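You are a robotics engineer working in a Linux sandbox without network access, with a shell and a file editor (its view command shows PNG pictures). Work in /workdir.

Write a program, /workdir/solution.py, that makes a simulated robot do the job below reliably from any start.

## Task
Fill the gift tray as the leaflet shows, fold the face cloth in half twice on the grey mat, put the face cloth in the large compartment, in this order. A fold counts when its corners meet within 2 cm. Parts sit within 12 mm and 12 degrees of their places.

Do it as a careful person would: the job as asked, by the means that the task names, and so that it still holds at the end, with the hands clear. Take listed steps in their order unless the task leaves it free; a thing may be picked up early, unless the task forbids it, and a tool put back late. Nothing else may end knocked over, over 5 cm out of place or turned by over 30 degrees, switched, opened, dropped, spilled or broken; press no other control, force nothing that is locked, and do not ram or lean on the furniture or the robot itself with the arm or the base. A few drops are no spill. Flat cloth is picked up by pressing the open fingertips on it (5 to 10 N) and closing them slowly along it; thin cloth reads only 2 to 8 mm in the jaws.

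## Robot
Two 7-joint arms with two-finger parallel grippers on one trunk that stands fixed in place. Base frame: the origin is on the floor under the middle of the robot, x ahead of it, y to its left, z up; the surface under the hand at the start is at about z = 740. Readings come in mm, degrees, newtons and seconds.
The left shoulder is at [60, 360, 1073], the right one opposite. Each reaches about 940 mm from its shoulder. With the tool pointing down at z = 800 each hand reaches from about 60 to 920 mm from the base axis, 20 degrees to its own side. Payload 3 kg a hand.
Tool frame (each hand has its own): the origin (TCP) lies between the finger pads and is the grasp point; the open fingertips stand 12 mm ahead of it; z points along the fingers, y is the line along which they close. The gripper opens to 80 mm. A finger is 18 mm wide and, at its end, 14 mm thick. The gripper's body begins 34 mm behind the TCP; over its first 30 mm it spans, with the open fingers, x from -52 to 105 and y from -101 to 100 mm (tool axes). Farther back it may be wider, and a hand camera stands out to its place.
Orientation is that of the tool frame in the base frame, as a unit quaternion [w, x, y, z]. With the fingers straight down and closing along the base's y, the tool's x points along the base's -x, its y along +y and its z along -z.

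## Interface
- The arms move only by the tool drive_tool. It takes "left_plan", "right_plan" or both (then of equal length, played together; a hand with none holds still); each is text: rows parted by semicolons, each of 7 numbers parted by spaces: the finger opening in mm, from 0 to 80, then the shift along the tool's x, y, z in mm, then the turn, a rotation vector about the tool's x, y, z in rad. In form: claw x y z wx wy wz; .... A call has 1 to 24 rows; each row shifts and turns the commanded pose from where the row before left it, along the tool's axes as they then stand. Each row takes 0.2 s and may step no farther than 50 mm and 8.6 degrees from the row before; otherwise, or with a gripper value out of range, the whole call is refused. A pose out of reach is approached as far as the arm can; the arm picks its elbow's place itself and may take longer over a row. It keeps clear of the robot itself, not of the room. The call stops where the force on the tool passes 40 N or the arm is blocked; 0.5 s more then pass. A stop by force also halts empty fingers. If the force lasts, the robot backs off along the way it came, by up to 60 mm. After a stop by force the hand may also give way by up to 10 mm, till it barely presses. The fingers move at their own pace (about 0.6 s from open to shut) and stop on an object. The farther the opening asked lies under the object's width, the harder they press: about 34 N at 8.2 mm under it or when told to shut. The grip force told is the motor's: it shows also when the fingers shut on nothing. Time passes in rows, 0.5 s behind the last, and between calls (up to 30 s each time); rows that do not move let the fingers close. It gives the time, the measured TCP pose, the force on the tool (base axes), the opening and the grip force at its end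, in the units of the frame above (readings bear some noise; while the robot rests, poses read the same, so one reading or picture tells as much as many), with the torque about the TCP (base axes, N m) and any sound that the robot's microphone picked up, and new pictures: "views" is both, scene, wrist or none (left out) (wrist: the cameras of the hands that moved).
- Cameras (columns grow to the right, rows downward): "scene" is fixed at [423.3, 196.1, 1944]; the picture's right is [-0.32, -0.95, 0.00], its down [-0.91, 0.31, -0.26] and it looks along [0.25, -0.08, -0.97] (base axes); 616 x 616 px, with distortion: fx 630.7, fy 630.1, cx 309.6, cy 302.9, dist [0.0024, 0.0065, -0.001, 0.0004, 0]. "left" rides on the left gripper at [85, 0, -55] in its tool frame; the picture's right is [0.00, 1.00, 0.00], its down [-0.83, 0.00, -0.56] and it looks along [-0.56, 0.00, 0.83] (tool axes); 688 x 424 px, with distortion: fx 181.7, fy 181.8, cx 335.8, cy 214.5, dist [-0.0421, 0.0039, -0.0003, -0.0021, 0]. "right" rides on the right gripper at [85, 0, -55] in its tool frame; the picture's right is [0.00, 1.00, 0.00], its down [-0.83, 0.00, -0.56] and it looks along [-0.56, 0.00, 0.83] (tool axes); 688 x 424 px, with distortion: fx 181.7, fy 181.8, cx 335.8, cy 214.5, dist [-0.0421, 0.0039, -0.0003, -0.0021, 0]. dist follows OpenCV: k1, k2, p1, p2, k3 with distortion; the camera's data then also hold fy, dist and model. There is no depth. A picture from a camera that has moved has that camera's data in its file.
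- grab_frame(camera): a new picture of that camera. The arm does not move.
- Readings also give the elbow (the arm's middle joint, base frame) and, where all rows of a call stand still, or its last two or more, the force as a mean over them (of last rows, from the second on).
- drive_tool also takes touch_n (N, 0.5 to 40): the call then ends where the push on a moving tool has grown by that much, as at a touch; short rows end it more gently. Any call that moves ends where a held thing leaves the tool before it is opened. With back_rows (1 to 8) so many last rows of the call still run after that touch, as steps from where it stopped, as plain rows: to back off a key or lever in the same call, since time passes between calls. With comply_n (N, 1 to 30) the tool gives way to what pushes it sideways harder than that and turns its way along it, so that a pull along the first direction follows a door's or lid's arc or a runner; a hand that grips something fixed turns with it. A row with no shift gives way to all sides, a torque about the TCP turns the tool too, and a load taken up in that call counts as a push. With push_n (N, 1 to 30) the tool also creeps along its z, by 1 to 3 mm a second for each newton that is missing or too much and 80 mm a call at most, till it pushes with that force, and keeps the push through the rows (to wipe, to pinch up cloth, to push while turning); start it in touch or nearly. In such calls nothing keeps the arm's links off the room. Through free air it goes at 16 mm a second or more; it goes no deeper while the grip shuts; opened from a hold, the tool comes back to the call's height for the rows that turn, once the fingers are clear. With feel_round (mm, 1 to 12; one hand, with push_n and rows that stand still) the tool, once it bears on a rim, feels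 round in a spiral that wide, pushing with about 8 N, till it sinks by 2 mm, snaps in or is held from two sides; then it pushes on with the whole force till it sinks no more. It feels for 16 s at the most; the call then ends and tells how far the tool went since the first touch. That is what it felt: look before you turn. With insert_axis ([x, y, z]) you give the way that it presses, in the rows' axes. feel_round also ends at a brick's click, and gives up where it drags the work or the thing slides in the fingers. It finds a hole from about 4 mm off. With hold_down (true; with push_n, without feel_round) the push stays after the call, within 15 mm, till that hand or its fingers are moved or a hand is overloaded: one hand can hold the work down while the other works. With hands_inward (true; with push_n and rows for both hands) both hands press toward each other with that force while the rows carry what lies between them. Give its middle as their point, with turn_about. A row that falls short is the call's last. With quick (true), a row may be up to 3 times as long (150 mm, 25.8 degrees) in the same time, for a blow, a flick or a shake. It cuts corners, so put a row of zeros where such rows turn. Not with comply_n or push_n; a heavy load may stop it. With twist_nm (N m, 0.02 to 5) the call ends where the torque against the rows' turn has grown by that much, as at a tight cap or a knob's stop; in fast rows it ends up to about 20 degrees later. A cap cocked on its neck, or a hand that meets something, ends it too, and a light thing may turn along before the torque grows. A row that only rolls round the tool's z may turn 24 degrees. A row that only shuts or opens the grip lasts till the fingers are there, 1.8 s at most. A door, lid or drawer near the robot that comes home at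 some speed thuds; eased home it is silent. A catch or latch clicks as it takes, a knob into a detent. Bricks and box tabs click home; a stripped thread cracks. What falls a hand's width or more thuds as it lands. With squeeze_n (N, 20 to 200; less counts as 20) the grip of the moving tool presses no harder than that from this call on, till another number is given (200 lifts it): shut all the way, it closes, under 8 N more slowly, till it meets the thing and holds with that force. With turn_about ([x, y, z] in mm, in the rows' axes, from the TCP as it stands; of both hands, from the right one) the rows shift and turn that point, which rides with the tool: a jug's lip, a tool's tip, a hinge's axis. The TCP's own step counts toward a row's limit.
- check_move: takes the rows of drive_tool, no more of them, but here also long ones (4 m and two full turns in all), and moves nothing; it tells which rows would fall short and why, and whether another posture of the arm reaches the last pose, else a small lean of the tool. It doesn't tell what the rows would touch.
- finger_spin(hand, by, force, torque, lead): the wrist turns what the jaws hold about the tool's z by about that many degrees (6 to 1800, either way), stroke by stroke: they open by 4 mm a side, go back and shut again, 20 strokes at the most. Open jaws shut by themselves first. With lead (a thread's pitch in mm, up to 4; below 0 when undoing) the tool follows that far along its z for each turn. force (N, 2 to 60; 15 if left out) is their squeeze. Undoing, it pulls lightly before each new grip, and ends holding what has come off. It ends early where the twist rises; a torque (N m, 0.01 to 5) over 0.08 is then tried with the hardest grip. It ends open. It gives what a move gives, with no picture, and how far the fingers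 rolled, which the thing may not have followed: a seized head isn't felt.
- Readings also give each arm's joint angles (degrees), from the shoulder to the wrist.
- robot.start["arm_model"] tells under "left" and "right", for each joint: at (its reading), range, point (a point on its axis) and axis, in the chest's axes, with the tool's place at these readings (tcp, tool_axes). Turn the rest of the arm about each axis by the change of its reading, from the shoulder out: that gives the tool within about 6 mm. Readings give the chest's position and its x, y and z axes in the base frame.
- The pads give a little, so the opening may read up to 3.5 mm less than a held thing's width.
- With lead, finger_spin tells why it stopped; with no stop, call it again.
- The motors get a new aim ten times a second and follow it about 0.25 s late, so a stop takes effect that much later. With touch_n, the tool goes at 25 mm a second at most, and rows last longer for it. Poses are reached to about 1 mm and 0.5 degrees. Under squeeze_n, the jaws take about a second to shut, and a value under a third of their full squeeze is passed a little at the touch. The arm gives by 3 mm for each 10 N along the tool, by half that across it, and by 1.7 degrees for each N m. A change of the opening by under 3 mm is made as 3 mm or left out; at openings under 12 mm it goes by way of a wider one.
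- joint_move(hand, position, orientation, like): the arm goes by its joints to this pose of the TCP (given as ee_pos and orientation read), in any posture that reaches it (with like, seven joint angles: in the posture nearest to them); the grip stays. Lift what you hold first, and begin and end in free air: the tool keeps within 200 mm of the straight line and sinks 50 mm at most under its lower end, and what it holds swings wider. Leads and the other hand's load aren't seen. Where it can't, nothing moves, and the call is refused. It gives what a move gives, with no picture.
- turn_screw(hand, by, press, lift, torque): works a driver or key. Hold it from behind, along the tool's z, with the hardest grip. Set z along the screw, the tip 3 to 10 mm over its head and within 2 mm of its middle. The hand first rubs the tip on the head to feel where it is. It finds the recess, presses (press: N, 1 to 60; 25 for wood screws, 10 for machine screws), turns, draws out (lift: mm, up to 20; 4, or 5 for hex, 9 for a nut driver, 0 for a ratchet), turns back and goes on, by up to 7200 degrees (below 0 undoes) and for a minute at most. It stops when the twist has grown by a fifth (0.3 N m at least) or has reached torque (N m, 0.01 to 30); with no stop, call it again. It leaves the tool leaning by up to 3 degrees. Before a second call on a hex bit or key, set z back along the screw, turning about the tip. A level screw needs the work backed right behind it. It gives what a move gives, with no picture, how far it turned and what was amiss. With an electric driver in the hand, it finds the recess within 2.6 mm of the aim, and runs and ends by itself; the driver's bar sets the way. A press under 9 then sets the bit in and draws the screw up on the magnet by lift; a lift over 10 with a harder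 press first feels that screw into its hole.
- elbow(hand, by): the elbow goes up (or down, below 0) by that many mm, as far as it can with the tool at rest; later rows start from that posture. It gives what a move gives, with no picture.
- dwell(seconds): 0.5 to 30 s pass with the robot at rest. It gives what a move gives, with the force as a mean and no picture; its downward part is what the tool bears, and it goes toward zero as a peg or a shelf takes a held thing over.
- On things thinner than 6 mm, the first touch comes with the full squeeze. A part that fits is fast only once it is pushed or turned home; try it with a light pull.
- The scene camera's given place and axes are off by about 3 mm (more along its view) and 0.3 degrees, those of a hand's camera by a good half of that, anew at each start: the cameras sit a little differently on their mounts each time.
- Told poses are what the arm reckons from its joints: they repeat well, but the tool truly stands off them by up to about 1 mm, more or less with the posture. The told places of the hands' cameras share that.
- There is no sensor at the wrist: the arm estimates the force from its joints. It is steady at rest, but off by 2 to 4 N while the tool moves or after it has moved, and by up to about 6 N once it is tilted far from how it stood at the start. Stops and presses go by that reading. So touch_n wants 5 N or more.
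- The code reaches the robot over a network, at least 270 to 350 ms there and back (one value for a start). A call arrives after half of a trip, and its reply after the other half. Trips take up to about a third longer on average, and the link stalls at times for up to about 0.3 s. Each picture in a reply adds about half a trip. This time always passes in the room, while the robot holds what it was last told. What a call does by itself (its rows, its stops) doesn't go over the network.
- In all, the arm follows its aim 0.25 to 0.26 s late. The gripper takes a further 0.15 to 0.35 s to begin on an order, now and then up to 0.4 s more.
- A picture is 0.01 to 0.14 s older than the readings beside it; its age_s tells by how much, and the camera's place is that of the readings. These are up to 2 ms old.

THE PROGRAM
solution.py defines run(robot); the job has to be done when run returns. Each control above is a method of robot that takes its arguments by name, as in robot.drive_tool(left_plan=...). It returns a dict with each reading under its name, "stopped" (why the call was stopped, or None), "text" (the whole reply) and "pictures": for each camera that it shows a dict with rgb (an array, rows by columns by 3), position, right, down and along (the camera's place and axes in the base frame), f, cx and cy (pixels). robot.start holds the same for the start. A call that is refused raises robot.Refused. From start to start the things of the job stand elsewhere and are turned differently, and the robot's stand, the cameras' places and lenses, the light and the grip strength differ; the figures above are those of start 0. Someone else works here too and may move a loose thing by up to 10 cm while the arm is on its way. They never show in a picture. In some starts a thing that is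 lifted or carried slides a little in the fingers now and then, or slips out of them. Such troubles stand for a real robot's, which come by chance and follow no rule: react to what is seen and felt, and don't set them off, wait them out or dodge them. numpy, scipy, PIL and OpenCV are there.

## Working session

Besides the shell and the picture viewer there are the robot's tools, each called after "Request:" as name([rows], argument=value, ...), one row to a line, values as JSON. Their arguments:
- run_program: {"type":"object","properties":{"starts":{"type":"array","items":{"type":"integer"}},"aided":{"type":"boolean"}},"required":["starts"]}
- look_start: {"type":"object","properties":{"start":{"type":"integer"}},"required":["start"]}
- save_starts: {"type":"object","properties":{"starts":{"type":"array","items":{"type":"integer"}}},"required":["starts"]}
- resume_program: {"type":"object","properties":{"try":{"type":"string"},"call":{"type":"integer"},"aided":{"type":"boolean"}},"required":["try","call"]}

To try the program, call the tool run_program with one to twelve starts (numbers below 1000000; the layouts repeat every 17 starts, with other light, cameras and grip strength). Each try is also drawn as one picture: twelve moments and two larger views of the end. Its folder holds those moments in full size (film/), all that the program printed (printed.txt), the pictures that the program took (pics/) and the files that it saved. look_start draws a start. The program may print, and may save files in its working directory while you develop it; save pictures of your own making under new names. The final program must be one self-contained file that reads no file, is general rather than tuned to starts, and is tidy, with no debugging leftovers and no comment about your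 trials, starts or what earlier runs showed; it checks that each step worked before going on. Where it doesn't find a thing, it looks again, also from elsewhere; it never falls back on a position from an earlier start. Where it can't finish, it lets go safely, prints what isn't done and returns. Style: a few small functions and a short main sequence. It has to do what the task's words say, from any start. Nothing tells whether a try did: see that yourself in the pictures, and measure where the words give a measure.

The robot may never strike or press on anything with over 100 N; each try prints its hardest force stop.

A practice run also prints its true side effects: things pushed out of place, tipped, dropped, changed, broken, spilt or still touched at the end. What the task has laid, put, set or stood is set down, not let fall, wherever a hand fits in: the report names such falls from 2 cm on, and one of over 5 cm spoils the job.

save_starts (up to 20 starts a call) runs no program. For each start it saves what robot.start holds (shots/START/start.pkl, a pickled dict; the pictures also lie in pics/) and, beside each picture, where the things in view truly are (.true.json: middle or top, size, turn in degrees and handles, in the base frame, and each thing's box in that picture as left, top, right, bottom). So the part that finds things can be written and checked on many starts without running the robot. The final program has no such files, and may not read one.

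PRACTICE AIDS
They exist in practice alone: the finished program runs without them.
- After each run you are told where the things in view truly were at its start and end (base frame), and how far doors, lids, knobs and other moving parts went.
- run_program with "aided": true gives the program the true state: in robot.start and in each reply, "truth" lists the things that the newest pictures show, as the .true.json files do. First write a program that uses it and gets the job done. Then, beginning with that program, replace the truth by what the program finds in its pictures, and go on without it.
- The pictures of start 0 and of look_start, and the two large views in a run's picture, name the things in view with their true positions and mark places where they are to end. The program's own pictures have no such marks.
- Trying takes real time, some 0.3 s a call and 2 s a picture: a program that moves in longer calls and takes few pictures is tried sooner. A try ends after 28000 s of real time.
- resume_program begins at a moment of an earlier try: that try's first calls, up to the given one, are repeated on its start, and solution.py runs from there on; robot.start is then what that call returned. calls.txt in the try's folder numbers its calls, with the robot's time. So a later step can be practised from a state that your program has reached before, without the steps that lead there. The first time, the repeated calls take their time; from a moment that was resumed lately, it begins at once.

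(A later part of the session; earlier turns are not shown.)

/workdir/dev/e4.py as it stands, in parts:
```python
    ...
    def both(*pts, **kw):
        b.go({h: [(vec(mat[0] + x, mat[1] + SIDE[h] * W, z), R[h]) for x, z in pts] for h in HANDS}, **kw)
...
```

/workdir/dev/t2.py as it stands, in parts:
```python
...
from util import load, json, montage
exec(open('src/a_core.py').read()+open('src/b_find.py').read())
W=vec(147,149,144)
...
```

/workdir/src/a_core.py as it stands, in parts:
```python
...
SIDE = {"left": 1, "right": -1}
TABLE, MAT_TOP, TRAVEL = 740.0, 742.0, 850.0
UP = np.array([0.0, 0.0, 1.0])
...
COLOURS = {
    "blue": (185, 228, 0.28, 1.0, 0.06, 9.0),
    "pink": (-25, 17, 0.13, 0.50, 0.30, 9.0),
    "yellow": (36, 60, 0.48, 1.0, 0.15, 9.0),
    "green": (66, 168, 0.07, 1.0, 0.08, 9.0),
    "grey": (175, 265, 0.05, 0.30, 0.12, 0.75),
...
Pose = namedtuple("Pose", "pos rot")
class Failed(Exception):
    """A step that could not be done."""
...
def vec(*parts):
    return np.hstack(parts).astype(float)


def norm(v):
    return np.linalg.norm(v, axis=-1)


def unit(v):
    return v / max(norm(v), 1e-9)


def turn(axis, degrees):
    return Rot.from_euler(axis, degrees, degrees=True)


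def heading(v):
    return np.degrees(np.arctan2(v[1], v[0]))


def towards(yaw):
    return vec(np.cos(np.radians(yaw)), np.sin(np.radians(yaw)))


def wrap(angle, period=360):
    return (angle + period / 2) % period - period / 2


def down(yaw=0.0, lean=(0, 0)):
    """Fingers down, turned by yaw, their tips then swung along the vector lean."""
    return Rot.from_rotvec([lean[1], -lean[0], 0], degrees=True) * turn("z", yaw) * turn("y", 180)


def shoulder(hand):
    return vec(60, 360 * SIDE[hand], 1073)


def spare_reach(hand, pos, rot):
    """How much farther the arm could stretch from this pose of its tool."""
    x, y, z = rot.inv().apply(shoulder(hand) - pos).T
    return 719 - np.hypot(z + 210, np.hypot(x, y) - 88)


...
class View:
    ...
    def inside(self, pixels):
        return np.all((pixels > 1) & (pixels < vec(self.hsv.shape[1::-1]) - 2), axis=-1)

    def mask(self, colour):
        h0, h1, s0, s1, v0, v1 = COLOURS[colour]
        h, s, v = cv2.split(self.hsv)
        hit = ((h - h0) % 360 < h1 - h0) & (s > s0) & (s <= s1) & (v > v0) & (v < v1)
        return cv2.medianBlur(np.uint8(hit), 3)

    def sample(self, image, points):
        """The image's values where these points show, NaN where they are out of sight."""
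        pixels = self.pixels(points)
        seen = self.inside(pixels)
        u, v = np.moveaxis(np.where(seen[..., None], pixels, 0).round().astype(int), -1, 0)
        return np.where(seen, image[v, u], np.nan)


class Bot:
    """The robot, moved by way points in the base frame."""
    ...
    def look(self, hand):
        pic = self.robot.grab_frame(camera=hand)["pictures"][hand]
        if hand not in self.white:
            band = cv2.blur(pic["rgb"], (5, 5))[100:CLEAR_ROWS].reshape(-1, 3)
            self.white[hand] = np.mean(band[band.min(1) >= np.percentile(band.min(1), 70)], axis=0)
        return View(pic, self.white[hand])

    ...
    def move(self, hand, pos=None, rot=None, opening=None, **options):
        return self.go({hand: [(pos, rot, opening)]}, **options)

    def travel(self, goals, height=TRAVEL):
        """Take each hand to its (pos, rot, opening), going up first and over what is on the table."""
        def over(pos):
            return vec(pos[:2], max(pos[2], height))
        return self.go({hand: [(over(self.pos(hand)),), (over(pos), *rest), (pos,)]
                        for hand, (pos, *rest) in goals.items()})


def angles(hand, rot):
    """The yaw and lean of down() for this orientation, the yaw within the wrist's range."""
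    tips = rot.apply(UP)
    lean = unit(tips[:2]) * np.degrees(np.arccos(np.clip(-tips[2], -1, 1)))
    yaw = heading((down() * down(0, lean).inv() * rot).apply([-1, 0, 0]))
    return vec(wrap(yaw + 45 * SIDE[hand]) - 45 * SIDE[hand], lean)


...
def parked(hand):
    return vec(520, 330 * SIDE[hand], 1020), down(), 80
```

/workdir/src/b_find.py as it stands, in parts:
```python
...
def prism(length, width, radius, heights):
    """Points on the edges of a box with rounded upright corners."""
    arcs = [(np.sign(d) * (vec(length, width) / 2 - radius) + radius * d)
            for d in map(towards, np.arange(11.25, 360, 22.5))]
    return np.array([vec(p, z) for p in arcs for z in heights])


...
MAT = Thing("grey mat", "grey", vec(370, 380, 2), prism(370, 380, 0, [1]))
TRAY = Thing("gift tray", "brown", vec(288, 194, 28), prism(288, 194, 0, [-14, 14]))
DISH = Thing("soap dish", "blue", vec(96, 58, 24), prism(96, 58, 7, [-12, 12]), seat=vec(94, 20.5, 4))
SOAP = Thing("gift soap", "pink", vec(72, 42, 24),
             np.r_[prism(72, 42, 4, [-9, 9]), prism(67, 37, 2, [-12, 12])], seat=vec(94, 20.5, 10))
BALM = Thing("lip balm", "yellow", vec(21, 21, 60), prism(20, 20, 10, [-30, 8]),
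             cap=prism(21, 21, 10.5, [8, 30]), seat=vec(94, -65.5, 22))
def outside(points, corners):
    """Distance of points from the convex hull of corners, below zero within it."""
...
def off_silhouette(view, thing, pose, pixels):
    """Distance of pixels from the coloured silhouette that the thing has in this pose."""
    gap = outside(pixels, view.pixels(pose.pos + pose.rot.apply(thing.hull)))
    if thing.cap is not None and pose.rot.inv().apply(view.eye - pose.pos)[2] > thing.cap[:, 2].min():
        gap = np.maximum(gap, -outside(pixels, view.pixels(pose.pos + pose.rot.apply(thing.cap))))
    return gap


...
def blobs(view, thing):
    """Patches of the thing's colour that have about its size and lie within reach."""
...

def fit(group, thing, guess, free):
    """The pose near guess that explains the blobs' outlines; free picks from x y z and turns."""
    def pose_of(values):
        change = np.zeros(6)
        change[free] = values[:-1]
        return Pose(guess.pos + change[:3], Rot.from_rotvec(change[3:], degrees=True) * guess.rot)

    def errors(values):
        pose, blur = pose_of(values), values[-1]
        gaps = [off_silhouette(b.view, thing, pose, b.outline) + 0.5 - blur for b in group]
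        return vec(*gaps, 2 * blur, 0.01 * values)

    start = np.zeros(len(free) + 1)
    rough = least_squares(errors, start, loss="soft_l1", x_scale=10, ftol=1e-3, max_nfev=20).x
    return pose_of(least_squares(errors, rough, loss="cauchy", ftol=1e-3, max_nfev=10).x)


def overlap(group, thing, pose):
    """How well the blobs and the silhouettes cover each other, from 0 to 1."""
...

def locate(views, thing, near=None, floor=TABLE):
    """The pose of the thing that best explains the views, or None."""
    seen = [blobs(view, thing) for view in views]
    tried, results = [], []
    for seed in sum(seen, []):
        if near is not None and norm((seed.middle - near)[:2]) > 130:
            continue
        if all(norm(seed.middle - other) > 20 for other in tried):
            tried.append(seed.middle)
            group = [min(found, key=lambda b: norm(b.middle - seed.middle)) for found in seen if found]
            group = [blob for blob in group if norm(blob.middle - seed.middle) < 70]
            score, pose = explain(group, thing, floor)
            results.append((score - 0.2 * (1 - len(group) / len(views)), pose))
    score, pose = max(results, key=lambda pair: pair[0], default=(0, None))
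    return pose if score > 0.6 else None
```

View /tmp/a.png

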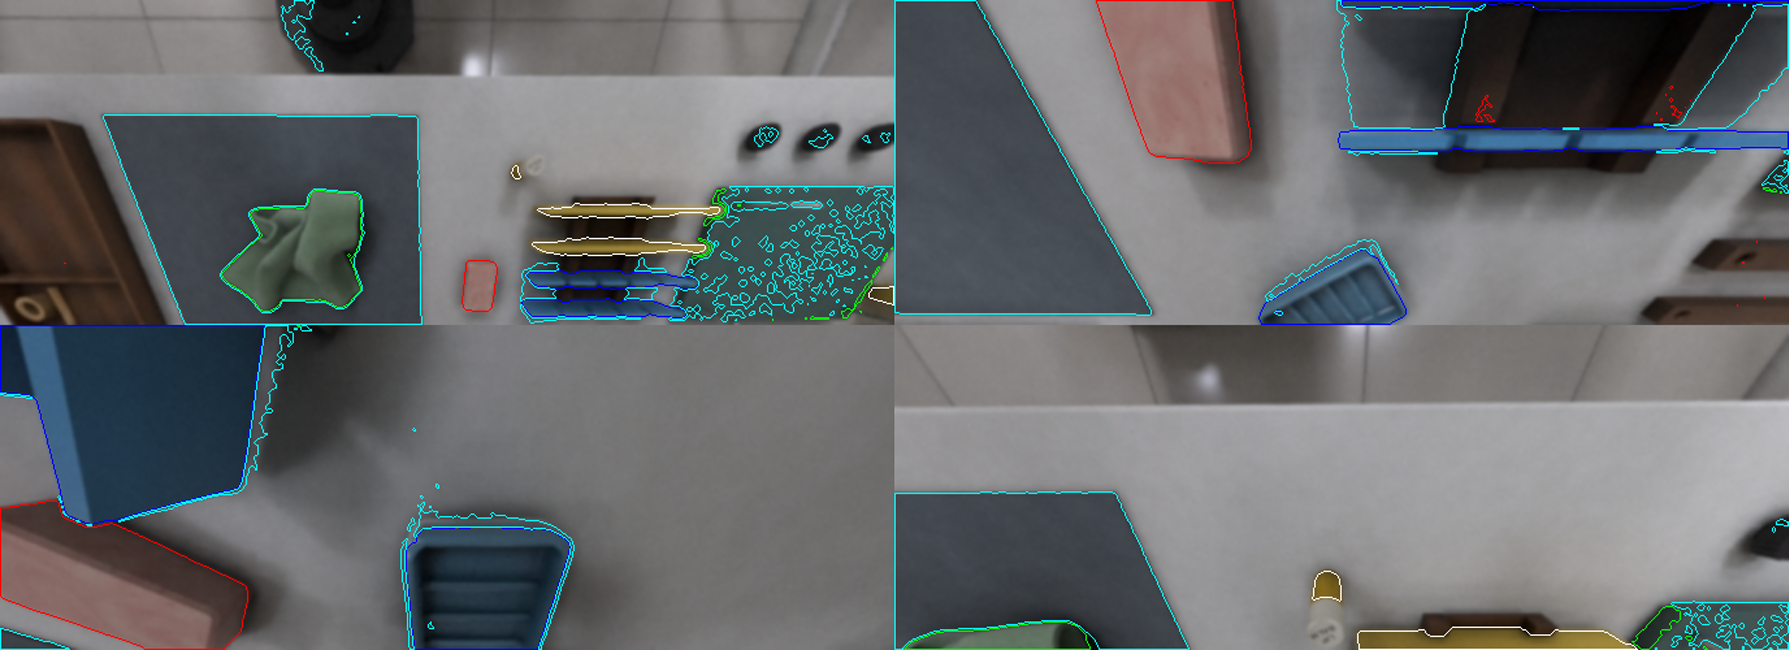

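```bash
cd /workdir && python3 - <<'E'
s=open('src/b_find.py').read()
a=s.index('def fit(group'); b=s.index('def locate(')
s=s[:a]+'''def overlap(blob, thing, pose, blur):
    """How well a blob and the silhouette, grown by blur, cover each other, from 0 to 1."""
    corners = np.r_[blob.outline, blob.view.pixels(pose.pos + pose.rot.apply(thing.hull))]
    axes = np.linspace(corners.min(0) - 1, corners.max(0) + 1, 40).round().T
    pixels = np.stack(np.meshgrid(*axes), -1).reshape(-1, 2)
    pixels = pixels[blob.view.inside(pixels)].astype(int)
    model = off_silhouette(blob.view, thing, pose, pixels) < blur
    seen = blob.filled[pixels[:, 1], pixels[:, 0]] > 0
    return np.sum(model & seen) / max(np.sum(model | seen), 1)


def fit(group, thing, guess, free):
    """Score and pose near guess that explain the blobs; free picks from x, y, z and the turns."""
    def pose_of(values):
        change = np.zeros(6)
        change[free] = values[:-1]
        return Pose(guess.pos + change[:3], Rot.from_rotvec(change[3:], degrees=True) * guess.rot)

    def errors(values):
        pose, blur = pose_of(values), values[-1]
        gaps = [off_silhouette(b.view, thing, pose, b.outline) + 0.5 - blur for b in group]
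        return vec(*gaps, blur + blur ** 3 / 4, 0.01 * values)

    values = np.zeros(len(free) + 1)
    for loss in ("soft_l1", "cauchy"):
        values = least_squares(errors, values, loss=loss, x_scale=10, ftol=1e-3, max_nfev=20).x
    pose, blur = pose_of(values), np.clip(values[-1], -1.5, 1.5)
    foot = pose.pos[2] + pose.rot.apply(thing.hull)[:, 2].min()
    return np.mean([overlap(b, thing, pose, blur) for b in group]) * (-7 < foot - TABLE < 65), pose


def best(scored):
    return max(scored, key=lambda pair: pair[0], default=(-np.inf, None))


def explain(group, thing, floor):
    """Score and pose of the thing, upright on the floor unless another pose fits clearly better."""
    middle = np.mean([blob.middle for blob in group], axis=0)
    stand = vec(middle[:2], floor + thing.size[2] / 2)
    score, pose = best(fit(group, thing, Pose(stand, turn("z", yaw)), [0, 1, 5]) for yaw in (0, 60, -60))
    if thing.seat is not None and len(group) > 1:
        fallen = [Pose(middle, turn("xz", [90, yaw])) for yaw in range(0, 360, 72) if score < 0.85]
        other = best(fit(group, thing, guess, list(range(6))) for guess in [pose] + fallen)
        if 1 - other[0] < 0.7 * (1 - score) - 0.03:
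            return other
    return score, pose


'''+s[b:]
s=s.replace("score, pose = max(results, key=lambda pair: pair[0], default=(0, None))","score, pose = best(results)")
s=s.replace('prism(96, 58, 7, [-12, 12]), seat','np.r_[prism(96, 58, 7, [12]), prism(93, 55, 7, [-11])],\n             seat')
open('src/b_find.py','w').write(s)
E
cat > src/c_parts.py <<'E'
def tilt(pose):
    return np.degrees(np.arccos(np.clip(pose.rot.apply(UP)[2], -1, 1)))


def yaw_of(pose):
    return heading(pose.rot.apply([1, 0, 0]))


def peek(bot, hand, target, yaw, height=TRAVEL):
    """A view of target from just above it, the hand leaning out where it is far away."""
    out = unit((target - shoulder(hand))[:2])
    for lean in range(0, 60, 10):
        pos = vec(target[:2] - out * (height - target[2]) * np.tan(np.radians(lean)), height)
        rot = down(yaw, out * lean)
        if spare_reach(hand, pos, rot) > 15:
            break
    bot.travel({hand: (pos, rot)})
    return bot.look(hand)


def survey(bot, hand, round_):
    """Two views of this hand's side of the table, from other places in each round."""
    x, shift = ((560, 0), (660, 40), (500, -60))[round_ % 3]
    views = []
    for y in (330, 170):
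        bot.travel({hand: (vec(x, SIDE[hand] * (y + shift), 1040), down(0, (5, 0)), 80)})
        views.append(bot.look(hand))
    return views


def find_fixture(bot, thing):
    """Pose of the mat or the tray, its x pointing away from the robot."""
    for round_ in range(3):
        pose = locate(survey(bot, "right", round_), thing)
        if pose:
            return Pose(pose.pos, turn("z", wrap(yaw_of(pose), 180)))
    raise Failed(f"the {thing.name} was not found")


# ---------------------------------------------------------------- gripping parts

def grid(xs, ys):
    return np.stack(np.meshgrid(xs, ys, indexing="ij"), -1)


def obstacles(views, mat, part, pose):
    """Points on what stands on the table, without the part itself."""
    cells = grid(np.arange(400, 1050, 5), np.arange(-550, 700, 5)).reshape(-1, 2)
    x, y = (cells - mat.pos[:2]).T
    leaflets = np.c_[cells, TABLE + (x - 195) * 1.37][(x > 195) & ((abs(y + 95) < 230) | (y > 470))]
    cells = cells[(outside(cells, (pose.pos + pose.rot.apply(part.hull))[:, :2]) > 12)]
    masks = [cv2.dilate(sum(view.mask(c) for c in COLOURS if c != "grey"), None) for view in views]
    points = [leaflets]
    for z in TABLE + np.arange(8, 65, 7):
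        column = np.c_[cells, np.full(len(cells), z)]
        votes = np.array([view.sample(mask, column) for view, mask in zip(views, masks)])
        solid = (np.sum(votes > 0, axis=0) > 1) & (np.sum(votes == 0, axis=0) == 0)
        points.append(column[solid])
        cells = cells[solid]
    balm = part is not BALM and locate(views, BALM)
    return np.vstack(points + ([balm.pos + balm.rot.apply(np.r_[BALM.hull, BALM.cap])] if balm else []))


def clearance(points, grip, opening):
    """Least distance of the fingers, the hand and its camera from these points and from the table."""
    gap = opening / 2
    boxes = np.array([[(-9, gap, -10), (9, gap + 15, 12)], [(-11, gap, -34), (11, gap + 27, -10)],
                      [(-30, 0, -230), (30, 101, -34)], [(-52, 0, -230), (102, 25, -40)]])
    local = grip.rot.inv().apply(points - grip.pos)
    local[:, 1] = abs(local[:, 1])
    beyond = np.maximum(boxes[:, :1] - local, local - boxes[:, 1:]).max(axis=2)
    corners = np.array([corner for box in boxes[1:] for corner in product(*box.T)])
    return min(beyond.min(initial=99), grip.pos[2] + grip.rot.apply(corners)[:, 2].min() - TABLE + 8)


def grips(part, pose):
    """(preference, tool pose, opening) for ways to take a part across its width."""
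    along = pose.rot.apply(UP if part is BALM else [1, 0, 0])
    standing = abs(along[2]) > 0.85
    across = heading(pose.rot.apply([0, 1, 0])) - 90 if part is not BALM else heading(along)
    yaws = range(0, 360, 15) if standing and part is BALM else (across, across + 180)
    shifts = [14] if part is BALM else [np.sign(along[2]) * 26] if standing else (0, 12, -12, 24, -24)
    for yaw, lean, shift, room in product(yaws, range(-50, 51, 10), shifts, (20, 12)):
        pos = pose.pos + along * shift + UP * (0 if standing else 6)
        cost = abs(lean) / 10 + abs(shift) / 12 + (room < 20) * 5
        yield -cost, Pose(pos, down(yaw, towards(yaw) * lean)), part.size[1] + room


def righted(part, pose, grip):
    """The tool's pose that stands the gripped part upright with its foot at the origin."""
    closing, top = grip.rot.apply([0, 1, 0]), pose.rot.apply(UP)
    top = top if part is BALM or top[2] > 0 else -top
    swing = Rot.from_rotvec(closing * np.arctan2(np.cross(top, UP) @ closing, top[2]))
    return Pose(swing.apply(grip.pos - pose.pos) + UP * part.size[2] / 2, swing * grip.rot)


def choose_grip(hand, part, pose, points):
    points = points[norm((points - pose.pos)[:, :2]) < 170]
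    scored = []
    for preference, grip, opening in grips(part, pose):
        end = righted(part, pose, grip)
        if spare_reach(hand, *grip) > 3 and norm(angles(hand, end.rot)[1:]) < 53:
            room = min(clearance(points, grip, opening), 12,
                       clearance(points[:1], Pose(end.pos + UP * MAT_TOP, end.rot), opening))
            twist = abs(angles(hand, grip.rot)[0] - heading(grip.pos - shoulder(hand)) + 20 * SIDE[hand])
            scored.append((room + preference - (twist / 90) ** 2, (grip, opening)))
    if not scored:
        raise Failed(f"the {part.name} is out of reach")
    return best(scored)[1]


def still_there(view, part, pose):
    return any(overlap(blob, part, pose, 0) > (0.45 if part is BALM else 0.7) for blob in blobs(view, part))


def pick(bot, hand, part, pose, grip, opening, width):
    """Take the part, if it still lies where it was seen, and check the hold."""
    bot.travel({hand: (vec(grip.pos[:2], TRAVEL), grip.rot, opening)})
    if not still_there(bot.look(hand), part, pose):
        raise Failed(f"the {part.name} has moved")
    bot.move(hand, grip.pos + UP * 36, step=25)
    bot.move(hand, grip.pos, step=5, touch_n=8)
    if norm(bot.pos(hand) - grip.pos) > 7:
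        raise Failed(f"the hand did not get to the {part.name}")
    bot.move(hand, opening=0, still=2)
    if not max(width - 6, 0.5) < bot.width(hand) < width + 5:
        raise Failed(f"the {part.name} is not in the fingers")


def carry(bot, hand, part, pos, rot, height):
    if bot.travel({hand: (vec(pos[:2], height), rot)}, height) or bot.width(hand) < 0.5:
        raise Failed(f"the {part.name} was lost on the way")


def set_down(bot, hand, pos, rot, gap):
    """Lower the held part, slowly over the last gap, until it bears. Returns the height left."""
    bot.move(hand, pos + UP * gap, rot, step=15)
    bot.move(hand, pos - UP * 3, rot, step=2, touch_n=6)
    return bot.pos(hand)[2] - pos[2]


def let_go(bot, hand, room=14):
    bot.move(hand, opening=min(80, max(bot.width(hand) + room, bot.grip[hand])), still=1)
    bot.move(hand, vec(bot.pos(hand)[:2], max(bot.pos(hand)[2], TRAVEL)), step=25)


def passing_height(points, start, end, radius):
    """Height of the foot of a part that clears everything on the way."""
    way = cKDTree(np.linspace(start[:2], end[:2], 60))
    return points[way.query(points[:, :2])[0] < radius, 2].clip(max=TABLE + 64).max(initial=MAT_TOP) + 12


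def free_spot(points, mat):
    """A clear place on the mat that both arms reach."""
    spots = mat.pos[:2] + grid(np.arange(-140, 60, 10), np.arange(-130, 131, 10)).reshape(-1, 2)
    spots = np.c_[spots, np.full(len(spots), MAT_TOP)]
    reach = np.min([spare_reach(hand, spots, down()) for hand in SIDE], axis=0)
    room = cKDTree(points[:, :2]).query(spots[:, :2])[0]
    return spots[np.argmax(np.minimum(room, 100) + 3 * np.minimum(reach, 40) + 0.2 * spots[:, 0])]


def bring_to_mat(bot, hand, part, pose, views, mat):
    """Stand the part upright where the right hand can take it."""
    points = obstacles(views, mat, part, pose)
    grip, opening = choose_grip(hand, part, pose, points)
    spot, end = free_spot(points, mat), righted(part, pose, grip)
    pick(bot, hand, part, pose, grip, opening, part.size[1])
    height = passing_height(points, pose.pos, spot, 60) + end.pos[2]
    if any(clearance(points, Pose(vec(p[:2], height), grip.rot), opening) < 8
           for p in np.linspace(grip.pos, spot, 12)) or tilt(pose) > 10:
        height = max(height, 830)
    carry(bot, hand, part, spot + end.pos, end.rot, height)
    set_down(bot, hand, spot + end.pos, end.rot, 8)
    let_go(bot, hand)
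    return spot


# ---------------------------------------------------------------- filling the tray

# The tool's pose in each part's frame for putting it in, the opening for that and the width held.
# The dish is taken by an end wall and the soap by its upper half, as no finger fits beside them.
HOLDS = {
    DISH.name: (Pose(vec(46, 0, 10), down(-90)), 22, 4),
    SOAP.name: (Pose(vec(0, 0, 12), down(0)), 62, 42),
    BALM.name: (Pose(vec(0, 0, 14), down(0)), 44, 21),
}


def seat(tray, part):
    return Pose(tray.pos + tray.rot.apply(part.seat), tray.rot * turn("z", 90))


def both_sides(bot, hand, target):
    """Two close views; those of the right hand face each other, which cancels its camera's offset."""
    out = heading(target - shoulder(hand))
    return [peek(bot, hand, target, out + yaw) for yaw in ((-50, 130) if hand == "right" else (35, -45))]


def put_in_tray(bot, part, pose, views, mat, tray):
    hold, opening, width = HOLDS[part.name]
    yaw = 90 if part is BALM else wrap(yaw_of(pose) - 90, 180) + 90
    pose = Pose(pose.pos, turn("z", yaw + (180 if part is DISH and yaw < 40 else 0)))
    points = obstacles(views, mat, part, pose)
    pick(bot, "right", part, pose, Pose(pose.pos + pose.rot.apply(hold.pos), pose.rot * hold.rot), opening, width)
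    goal = seat(tray, part)
    pos, rot = goal.pos + goal.rot.apply(hold.pos), goal.rot * hold.rot
    foot = max(passing_height(points, pose.pos, goal.pos, 60), TABLE + 50)
    carry(bot, "right", part, pos, rot, foot + part.size[2] / 2 + hold.pos[2])
    bot.look("right")
    left = set_down(bot, "right", pos, rot, 22)
    print("left", left)
    bot.look("right")
    let_go(bot, "right", 10)


def fill(bot, part, mat):
    """Bring one part to its place in the tray, by way of the mat, as no one arm reaches both."""
    near = None
    for attempt in range(6):
        hand, views = "left", []
        try:
            if near is None:
                bot.travel({h: parked(h) for h in SIDE})
                views = survey(bot, "left", attempt)
                pose = locate(views, part) or locate(survey(bot, "right", attempt), part)
                if not pose:
                    raise Failed(f"the {part.name} was not found")
                near = pose.pos
            hand = "right" if spare_reach("right", near, down()) > 25 and near[1] < mat.pos[1] + 150 else "left"
            if hand == "right":
                bot.travel({"left": parked("left")})
                tray = find_fixture(bot, TRAY)
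                tray = locate(both_sides(bot, hand, seat(tray, part).pos), TRAY)
                tray = Pose(tray.pos, turn("z", wrap(yaw_of(tray), 180)))
            close = both_sides(bot, hand, near)
            on_mat = np.all(abs(near - mat.pos)[:2] < MAT.size[:2] / 2)
            pose, near = locate(close, part, near, MAT_TOP if on_mat else TABLE), None
            if not pose:
                raise Failed(f"the {part.name} has moved")
            if hand == "right" and tilt(pose) < 5:
                put_in_tray(bot, part, pose, views + close, mat, tray)
                locate(both_sides(bot, hand, seat(tray, part).pos), part, seat(tray, part).pos, seat(tray, part).pos[2] - part.size[2] / 2)
                return
            near = bring_to_mat(bot, hand, part, pose, views + close, mat)
        except Failed as reason:
            print(f"Trying again: {reason}")
            let_go(bot, hand)
    raise Failed(f"the {part.name} is not in its place")


E
cat > dev/hook.py <<'E'

# ---------------- dev hook
import time as _time, pickle as _pickle
_T0 = _time.time(); TRUTH = {}; _LAST = {}; BOT = []
np.set_printoptions(precision=1, suppress=True, linewidth=250)
def _note(s):
    for x in s.get("truth") or []:
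        TRUTH[x["name"].replace(" stick", "")] = x
    out = []
    for n in ("soap dish", "gift soap", "lip balm", "gift tray"):
        if n in TRUTH:
            t = TRUTH[n]; v = (t["centre"], t["yaw"], t["tilt"])
            if _LAST.get(n) != v: out.append("%s %s" % (n, str(v).replace(".0", "")))
            _LAST[n] = v
    t = TRUTH.get("face cloth")
    if t and "own_corners" in t:
        v = np.array(t["own_corners"]).astype(int)
        if "c" not in _LAST or abs(v - _LAST["c"]).max() > 2:
            out.append("cloth %s %s %s" % (str(v.tolist()).replace(" ", ""), t["lies_open"], t["top_z"])); _LAST["c"] = v
    return " ".join(out)
class _Spy:
    def __init__(s, r):
        s.r = r; s.start = r.start; s.Refused = r.Refused; s.n = 0; print(_note(r.start))
    def grab_frame(s, **k):
        x = s.r.grab_frame(**k); s.n += 1; print(" #%d look %s %s" % (s.n, k["camera"], _note(x))); return x
    def __getattr__(s, name):
        def call(**k):
            x = getattr(s.r, name)(**k); s.n += 1
            hs = [h for h in SIDE if h + "_plan" in k or k.get("hand") == h]
            if "left_ee_pos" in x:
                print(" #%d t%.0f r%.0f" % (s.n, x["clock"], _time.time() - _T0), *["%s%s a%s F%s w%.1f" % (h[0], vec(x[h + "_ee_pos"]), angles(h, Rot.from_quat(np.roll(x[h + "_orientation"], -1))).round().astype(int), vec(x[h + "_contact_force"]).round().astype(int), x[h + "_grip_width"]) for h in hs], (x["stopped"] or "")[:90], _note(x))
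            return x
        return call
def _wrap(name, show):
    if name in globals():
        f = globals()[name]
        def g(*a, **k):
            t = _time.process_time(); r = f(*a, **k); print("  >", name, show(r, *a), "(%.1fs)" % (_time.process_time() - t)); return r
        globals()[name] = g
def _loc(p, views, th, *a):
    t = TRUTH.get(th.name)
    if p is None: return th.name + " None"
    return "%s %s yaw %.0f tilt %.0f" % (th.name, p.pos, yaw_of(p), tilt(p)) + (" ERR %s %.1f" % (p.pos - t.get("centre", t.get("top")), wrap(yaw_of(p) - t["yaw"], 90)) if t else "")
_wrap("locate", _loc)
_wrap("explain", lambda r, g, *a: "%.2f n%d" % (r[0], len(g)))
_wrap("choose_grip", lambda r, h, part, pose, pts: "%s %s op %s clear %.0f" % (r[0].pos, angles(h, r[0].rot), r[1], clearance(pts, *r)))
_run = run
def run(robot):
    _run(_Spy(robot)); print("REAL %.0f" % (_time.time() - _T0))
E
cat > dev/m_parts.py <<'E'
def run(robot):
    bot = Bot(robot)
    bot.travel({h: parked(h) for h in SIDE})
    mat = find_fixture(bot, MAT)
    for part in (DISH, SOAP, BALM):
        fill(bot, part, mat)
E
cat src/a_core.py src/b_find.py src/c_parts.py dev/m_parts.py dev/hook.py > solution.py; python3 -c "import solution"
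```

```text
(no output)
```

Request:
run_program(starts=[0,7], aided=true)

```text
start 0: the program ran to its end; ended at 464 s after 242 calls; force stops 0; side effects: none; picture: runs/017_start0/film.png
truly, at the start (base frame, mm): soap dish middle [870.0, 426.0, 752.0], turned -58.0 degrees; gift soap middle [736.0, 364.0, 752.0], turned -3.0 degrees; lip balm stick middle [582.0, 407.0, 770.0], turned -60.0 degrees; face cloth middle [677.0, 124.0, 764.0], its own corners [[686.0, 186.0, 746.0], [627.0, 113.0, 745.0], [721.0, -12.0, 745.0], [746.0, 189.0, 745.0]], 32% lying open; grey mat top [705.0, 90.0, 742.0], turned -90.0 degrees; large compartment top [628.0, -225.0, 746.0], turned -90.0 degrees; gift tray middle [675.0, -225.0, 754.0], turned -90.0 degrees; thumb nut middle [545.0, 695.0, 748.0], turned -90.0 degrees; brown mailer left inner wall middle [630.0, -454.0, 741.0], turned to -0.0 degrees (shut 90.0, open 0.0); side wall middle [627.0, 532.0, 768.0], turned -90.0 degrees; brown mailer left wall top middle [630.0, -485.0, 741.0], turned to -0.0 degrees (shut 90.0, open 0.0)
truly, at the end (base frame, mm): soap dish middle [770.0, -204.0, 758.0], turned -90.0 degrees; gift soap middle [769.0, -205.0, 774.0], turned -89.0 degrees; lip balm stick middle [815.0, -67.0, 772.0], turned -60.0 degrees; face cloth middle [677.0, 124.0, 764.0], its own corners [[686.0, 186.0, 746.0], [627.0, 113.0, 745.0], [721.0, -12.0, 745.0], [746.0, 189.0, 745.0]], 32% lying open; grey mat top [705.0, 90.0, 742.0], turned -90.0 degrees; large compartment top [628.0, -225.0, 746.0], turned -90.0 degrees; gift tray leaflet middle [999.0, 15.0, 873.0], turned -90.0 degrees; gift tray middle [675.0, -225.0, 754.0], turned -90.0 degrees; side wall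 middle [627.0, 532.0, 768.0], turned -90.0 degrees; side wall middle [672.0, 532.0, 768.0], turned -90.0 degrees; long divider middle [717.0, 532.0, 768.0], turned -90.0 degrees; board holder middle [695.0, 532.0, 749.0], turned -90.0 degrees; long divider middle [762.0, 532.0, 768.0], turned -90.0 degrees; brown mailer left inner wall middle [630.0, -454.0, 741.0], turned to -0.0 degrees (shut 90.0, open 0.0)
truly, parts that move: brown mailer left inner wall turns from 90 (shut) to 0 (open) degrees: -0 at the start, -0 to -0 on the way, -0 at the end; brown mailer left wall top turns from 90 (shut) to 0 (open) degrees: -0 at the start, -0 to -0 on the way, -0 at the end; brown mailer left front ear turns from 90 (shut) to 0 (open) degrees: -0 at the start, -0 to -0 on the way, -0 at the end; brown mailer left outer wall turns from 90 (shut) to 0 (open) degrees: -0 at the start, -0 to -0 on the way, -0 at the end; brown mailer left back ear turns from 90 (shut) to 0 (open) degrees: 0 at the start, 0 to 0 on the way, 0 at the end; brown mailer front wall turns from 90 (shut) to 0 (open) degrees: 0 at the start, 0 to 0 on the way, 0 at the end; brown mailer left lid wing turns from 90 (shut) to 0 (open) degrees: 0 at the start, 0 to 0 on the way, 0 at the end; brown mailer lid turns from 90 (shut) to 0 (open) degrees: -0 at the start, -0 to -0 on the way, -0 at the end
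-289.5  850.4] a[135   0   0] F[1 0 0] w77.4  
 #213 look right 
  > explain 0.87 n1 (0.0s)
  > explain 0.20 n2 (0.1s)
  > explain 0.78 n1 (0.0s)
  > explain 0.21 n1 (0.1s)
  > explain 0.20 n2 (0.1s)
  > locate gift tray [1074.6  -38.3  754. ] yaw 1 tilt 0 ERR [399.6 186.7   0. ] 0.6 (0.4s)
 #214 t422 r679 r[593.2 -30.9 849.6] a[-18   0   0] F[0 1 1] w77.4  
 #215 look right 
 #216 t428 r688 r[592.9 -31.4 850. ] a[141   0   0] F[1 0 1] w77.4  
 #217 t430 r690 r[593.1 -30.9 850.1] a[161   0   0] F[0 1 0] w77.4  
 #218 look right 
  > explain 0.89 n2 (0.1s)
  > locate lip balm [591.7 -29.6 772. ] yaw -3 tilt 0 ERR [-1.3  0.4  0. ] -33.3 (0.1s)
 #219 t434 r697 r[591.2 -29.6 849.9] a[90  0  0] F[1 1 0] w44.3  
 #220 look right 
 #221 t436 r700 r[591.8 -29.8 822.3] a[90  0  0] F[1 2 2] w44.3  
 #222 t438 r702 r[592.  -29.6 786. ] a[90  0  0] F[1 1 1] w44.3  
 #223 t440 r705 r[591.9 -29.6 786.2] a[90  0  0] F[1 1 2] w20.2  lip balm ([592, -30, 772], -60, 0)
 #224 t443 r713 r[807.1 -56.8 859.4] a[90  0  0] F[1 2 2] w20.2  lip balm ([807, -57, 845], -60, 0)
 #225 look right 
 #226 t444 r717 r[807.3 -56.7 859.4] a[90  0  0] F[1 2 1] w20.2  lip balm ([808, -57, 845], -60, 0)
 #227 t446 r720 r[807.9 -57.5 859.2] a[90  0  0] F[0 2 1] w20.2  lip balm ([808, -58, 845], -60, 1)
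 #228 t447 r724 r[809.  -59.2 859.1] a[90  0  0] F[0 0 2] w20.2  lip balm ([809, -59, 845], -60, 1)
 #229 t449 r729 r[809.6 -61.3 857.3] a[90  0  0] F[0 0 2] w20.2  lip balm ([810, -62, 843], -60, 1)
 #230 t450 r732 r[810.2 -62.  857.4] a[90  0  0] F[0 0 2] w20.2  lip balm ([810, -62, 843], -60, 0)
 #231 t452 r737 r[810.9 -63.  856.7] a[90  0  0] F[2 0 1] w20.2  lip balm ([811, -63, 843], -60, 1)
 #232 t453 r742 r[811.5 -64.4 856.2] a[90  0  0] F[1 0 2] w20.2  lip balm ([812, -65, 842], -60, 1)
 #233 t454 r745 r[812.2 -65.6 855.5] a[90  0  0] F[1 1 1] w20.2  lip balm ([813, -66, 842], -60, 1)
 #234 t456 r749 r[813.8 -66.8 854.7] a[90  0  0] F[1 1 1] w20.2  lip balm ([814, -67, 841], -60, 1)
 #235 t457 r753 r[814.2 -67.3 854.4] a[90  1  0] F[0 0 1] w20.2  lip balm ([815, -67, 840], -60, 1)
left 64.39999999999998
 #236 look right 
 #237 t459 r757 r[814.2 -67.3 854.4] a[90  1  0] F[0 0 1] w30.2  lip balm ([815, -67, 772], -60, 0)
 #238 t460 r758 r[814.2 -67.3 854.4] a[90  1  0] F[0 0 2] w30.2  
 #239 t461 r761 r[820.5 -69.1 855. ] a[87  2  1] F[0 0 2] w30.2  
 #240 look right 
 #241 t463 r764 r[825.  -70.7 854.7] a[88  3  1] F[0 0 1] w30.2  
 #242 look right 
  > locate lip balm None (0.0s)
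REAL 766

start 7: the program ran to its end; ended at 471 s after 242 calls; force stops 1, the hardest at 47 N; side effects: gift set leaflet is still touched; picture: runs/017_start7/film.png
truly, at the start (base frame, mm): soap dish middle [516.0, 263.0, 752.0], turned 1.0 degrees; gift soap middle [621.0, 237.0, 752.0], turned 162.0 degrees; lip balm stick middle [639.0, 296.0, 770.0], turned -176.0 degrees; face cloth middle [709.0, 44.0, 764.0], its own corners [[749.0, 108.0, 748.0], [661.0, 67.0, 745.0], [653.0, -75.0, 745.0], [804.0, 64.0, 747.0]], 32% lying open; grey mat top [655.0, -10.0, 742.0], turned -90.0 degrees; large compartment top [578.0, -325.0, 746.0], turned -90.0 degrees; gift tray middle [625.0, -325.0, 754.0], turned -90.0 degrees; side wall middle [577.0, 432.0, 768.0], turned -90.0 degrees; side wall middle [622.0, 432.0, 768.0], turned -90.0 degrees; long divider middle [667.0, 432.0, 768.0], turned -90.0 degrees; board holder middle [645.0, 432.0, 749.0], turned -90.0 degrees; long divider middle [712.0, 432.0, 768.0], turned -90.0 degrees; brown mailer left inner wall middle [580.0, -554.0, 741.0], turned to -0.0 degrees (shut 90.0, open 0.0)
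truly, at the end (base frame, mm): soap dish middle [722.0, -303.0, 758.0], turned -90.0 degrees; gift soap middle [723.0, -305.0, 774.0], turned 89.0 degrees; lip balm stick middle [815.0, -25.0, 772.0], turned -171.0 degrees; face cloth middle [709.0, 44.0, 764.0], its own corners [[749.0, 108.0, 748.0], [661.0, 67.0, 745.0], [653.0, -75.0, 745.0], [804.0, 64.0, 747.0]], 32% lying open; grey mat top [655.0, -10.0, 742.0], turned -90.0 degrees; large compartment top [578.0, -325.0, 746.0], turned -90.0 degrees; gift tray leaflet middle [974.0, -116.0, 885.0], turned -90.0 degrees; side wall middle [577.0, 432.0, 768.0], turned -90.0 degrees; side wall middle [622.0, 432.0, 768.0], turned -90.0 degrees; long divider middle [667.0, 432.0, 768.0], turned -90.0 degrees; board holder middle [645.0, 432.0, 749.0], turned -90.0 degrees; long divider middle [712.0, 432.0, 768.0], turned -90.0 degrees; thumb nut middle [495.0, 595.0, 748.0], turned -90.0 degrees; gift tray middle [625.0, -325.0, 754.0], turned -90.0 degrees
truly, parts that move: brown mailer left inner wall turns from 90 (shut) to 0 (open) degrees: -0 at the start, -0 to -0 on the way, -0 at the end; brown mailer left wall top turns from 90 (shut) to 0 (open) degrees: -0 at the start, -0 to -0 on the way, -0 at the end; brown mailer left outer wall turns from 90 (shut) to 0 (open) degrees: -0 at the start, -0 to -0 on the way, -0 at the end; brown mailer left front ear turns from 90 (shut) to 0 (open) degrees: -0 at the start, -0 to -0 on the way, -0 at the end; brown mailer left back ear turns from 90 (shut) to 0 (open) degrees: 0 at the start, 0 to 0 on the way, 0 at the end; brown mailer left lid wing turns from 90 (shut) to 0 (open) degrees: 0 at the start, 0 to 0 on the way, 0 at the end
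] F[0 0 1] w78.4  
 #214 look right 
  > explain 0.79 n1 (0.0s)
  > explain 0.73 n1 (0.0s)
  > explain 0.37 n1 (0.0s)
  > locate gift tray [ 990.  -123.4  754. ] yaw 13 tilt 0 ERR [365.  201.6   0. ] 13.2 (0.1s)
 #215 t427 r682 r[562.8 107.7 849.1] a[-7  0  0] F[ 0 -2  0] w78.4  
 #216 look right 
 #217 t434 r691 r[563.6 106.8 850.3] a[152   0   0] F[0 1 1] w78.4  
 #218 t435 r693 r[563.3 107.2 849.8] a[173   0   0] F[ 1 -1  1] w78.4  
 #219 look right 
  > explain 0.92 n2 (0.3s)
  > locate lip balm [562.1 107.2 767.9] yaw 13 tilt 1 ERR [ 0.1 -0.8 -4.1] 9.2 (0.3s)
 #220 t440 r699 r[562.6 107.4 850.2] a[90  0  0] F[0 0 2] w44.4  
 #221 look right 
 #222 t441 r702 r[562.1 106.7 818.1] a[90  0  0] F[ 0 -1  2] w44.4  
 #223 t444 r705 r[561.5 107.2 782. ] a[90  0  0] F[ 1 -1  2] w44.4  
 #224 t446 r708 r[561.5 107.3 782.4] a[90  0  0] F[ 1 -2  2] w20.2  lip balm ([562, 108, 772], -176, 1)
 #225 t449 r716 r[785.9  -8.5 860.5] a[96  0  0] F[ 1 -1  1] w20.2  lip balm ([786, -8, 850], -170, 0)
 #226 look right lip balm ([786, -8, 851], -170, 1)
 #227 t450 r721 r[787.2  -9.3 861.1] a[96  0  0] F[ 1 -1 -1] w20.2  lip balm ([787, -9, 851], -170, 1)
 #228 t452 r725 r[788.7 -11.8 859.4] a[96  0  0] F[0 0 0] w20.2  lip balm ([789, -11, 849], -170, 1)
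 #229 t453 r729 r[789.6 -14.4 859.3] a[96  0  0] F[2 0 0] w20.2  lip balm ([790, -14, 849], -170, 1)
 #230 t455 r733 r[791.3 -16.7 858.4] a[96  0  0] F[ 0 -2  1] w20.2  lip balm ([791, -16, 848], -170, 1)
 #231 t456 r737 r[794.5 -21.8 857.2] a[96  0  1] F[ 0 -2  1] w20.1  lip balm ([794, -21, 847], -170, 1)
 #232 t458 r741 r[795.3 -23.7 856.3] a[96  0  0] F[ 1 -1  1] w20.1  lip balm ([795, -23, 846], -170, 1)
 #233 t459 r745 r[796.7 -26.5 855.6] a[96  0  1] F[ 0 -1  1] w20.2  lip balm ([797, -26, 845], -170, 1)
 #234 t461 r748 r[798.5 -28.9 855. ] a[96  1  1] F[1 0 0] w20.1  lip balm ([799, -28, 845], -170, 1)
 #235 t462 r751 r[799.6 -31.3 853.9] a[96  0  1] F[0 0 0] w20.2  lip balm ([800, -31, 844], -170, 1)
left 63.89999999999998
 #236 look right 
 #237 t464 r756 r[799.7 -31.3 854.1] a[96  1  1] F[0 0 0] w30.3  lip balm ([815, -25, 772], -171, 0)
 #238 t465 r757 r[799.7 -31.3 854.1] a[96  1  1] F[0 0 0] w30.3  
 #239 t469 r764 r[ 914.2 -101.5  870.3] a[22 29  6] F[-24  12  23] w28.2  
 #240 look right 
 #241 t471 r768 r[ 913.9 -101.1  870.2] a[23 29  5] F[-26  -4   6] w29.8 stopped in row 3 (right hand): the force on the tool passed its limit at 47 N (the reading 
 #242 look right 
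  > locate lip balm None (0.0s)
REAL 769
```

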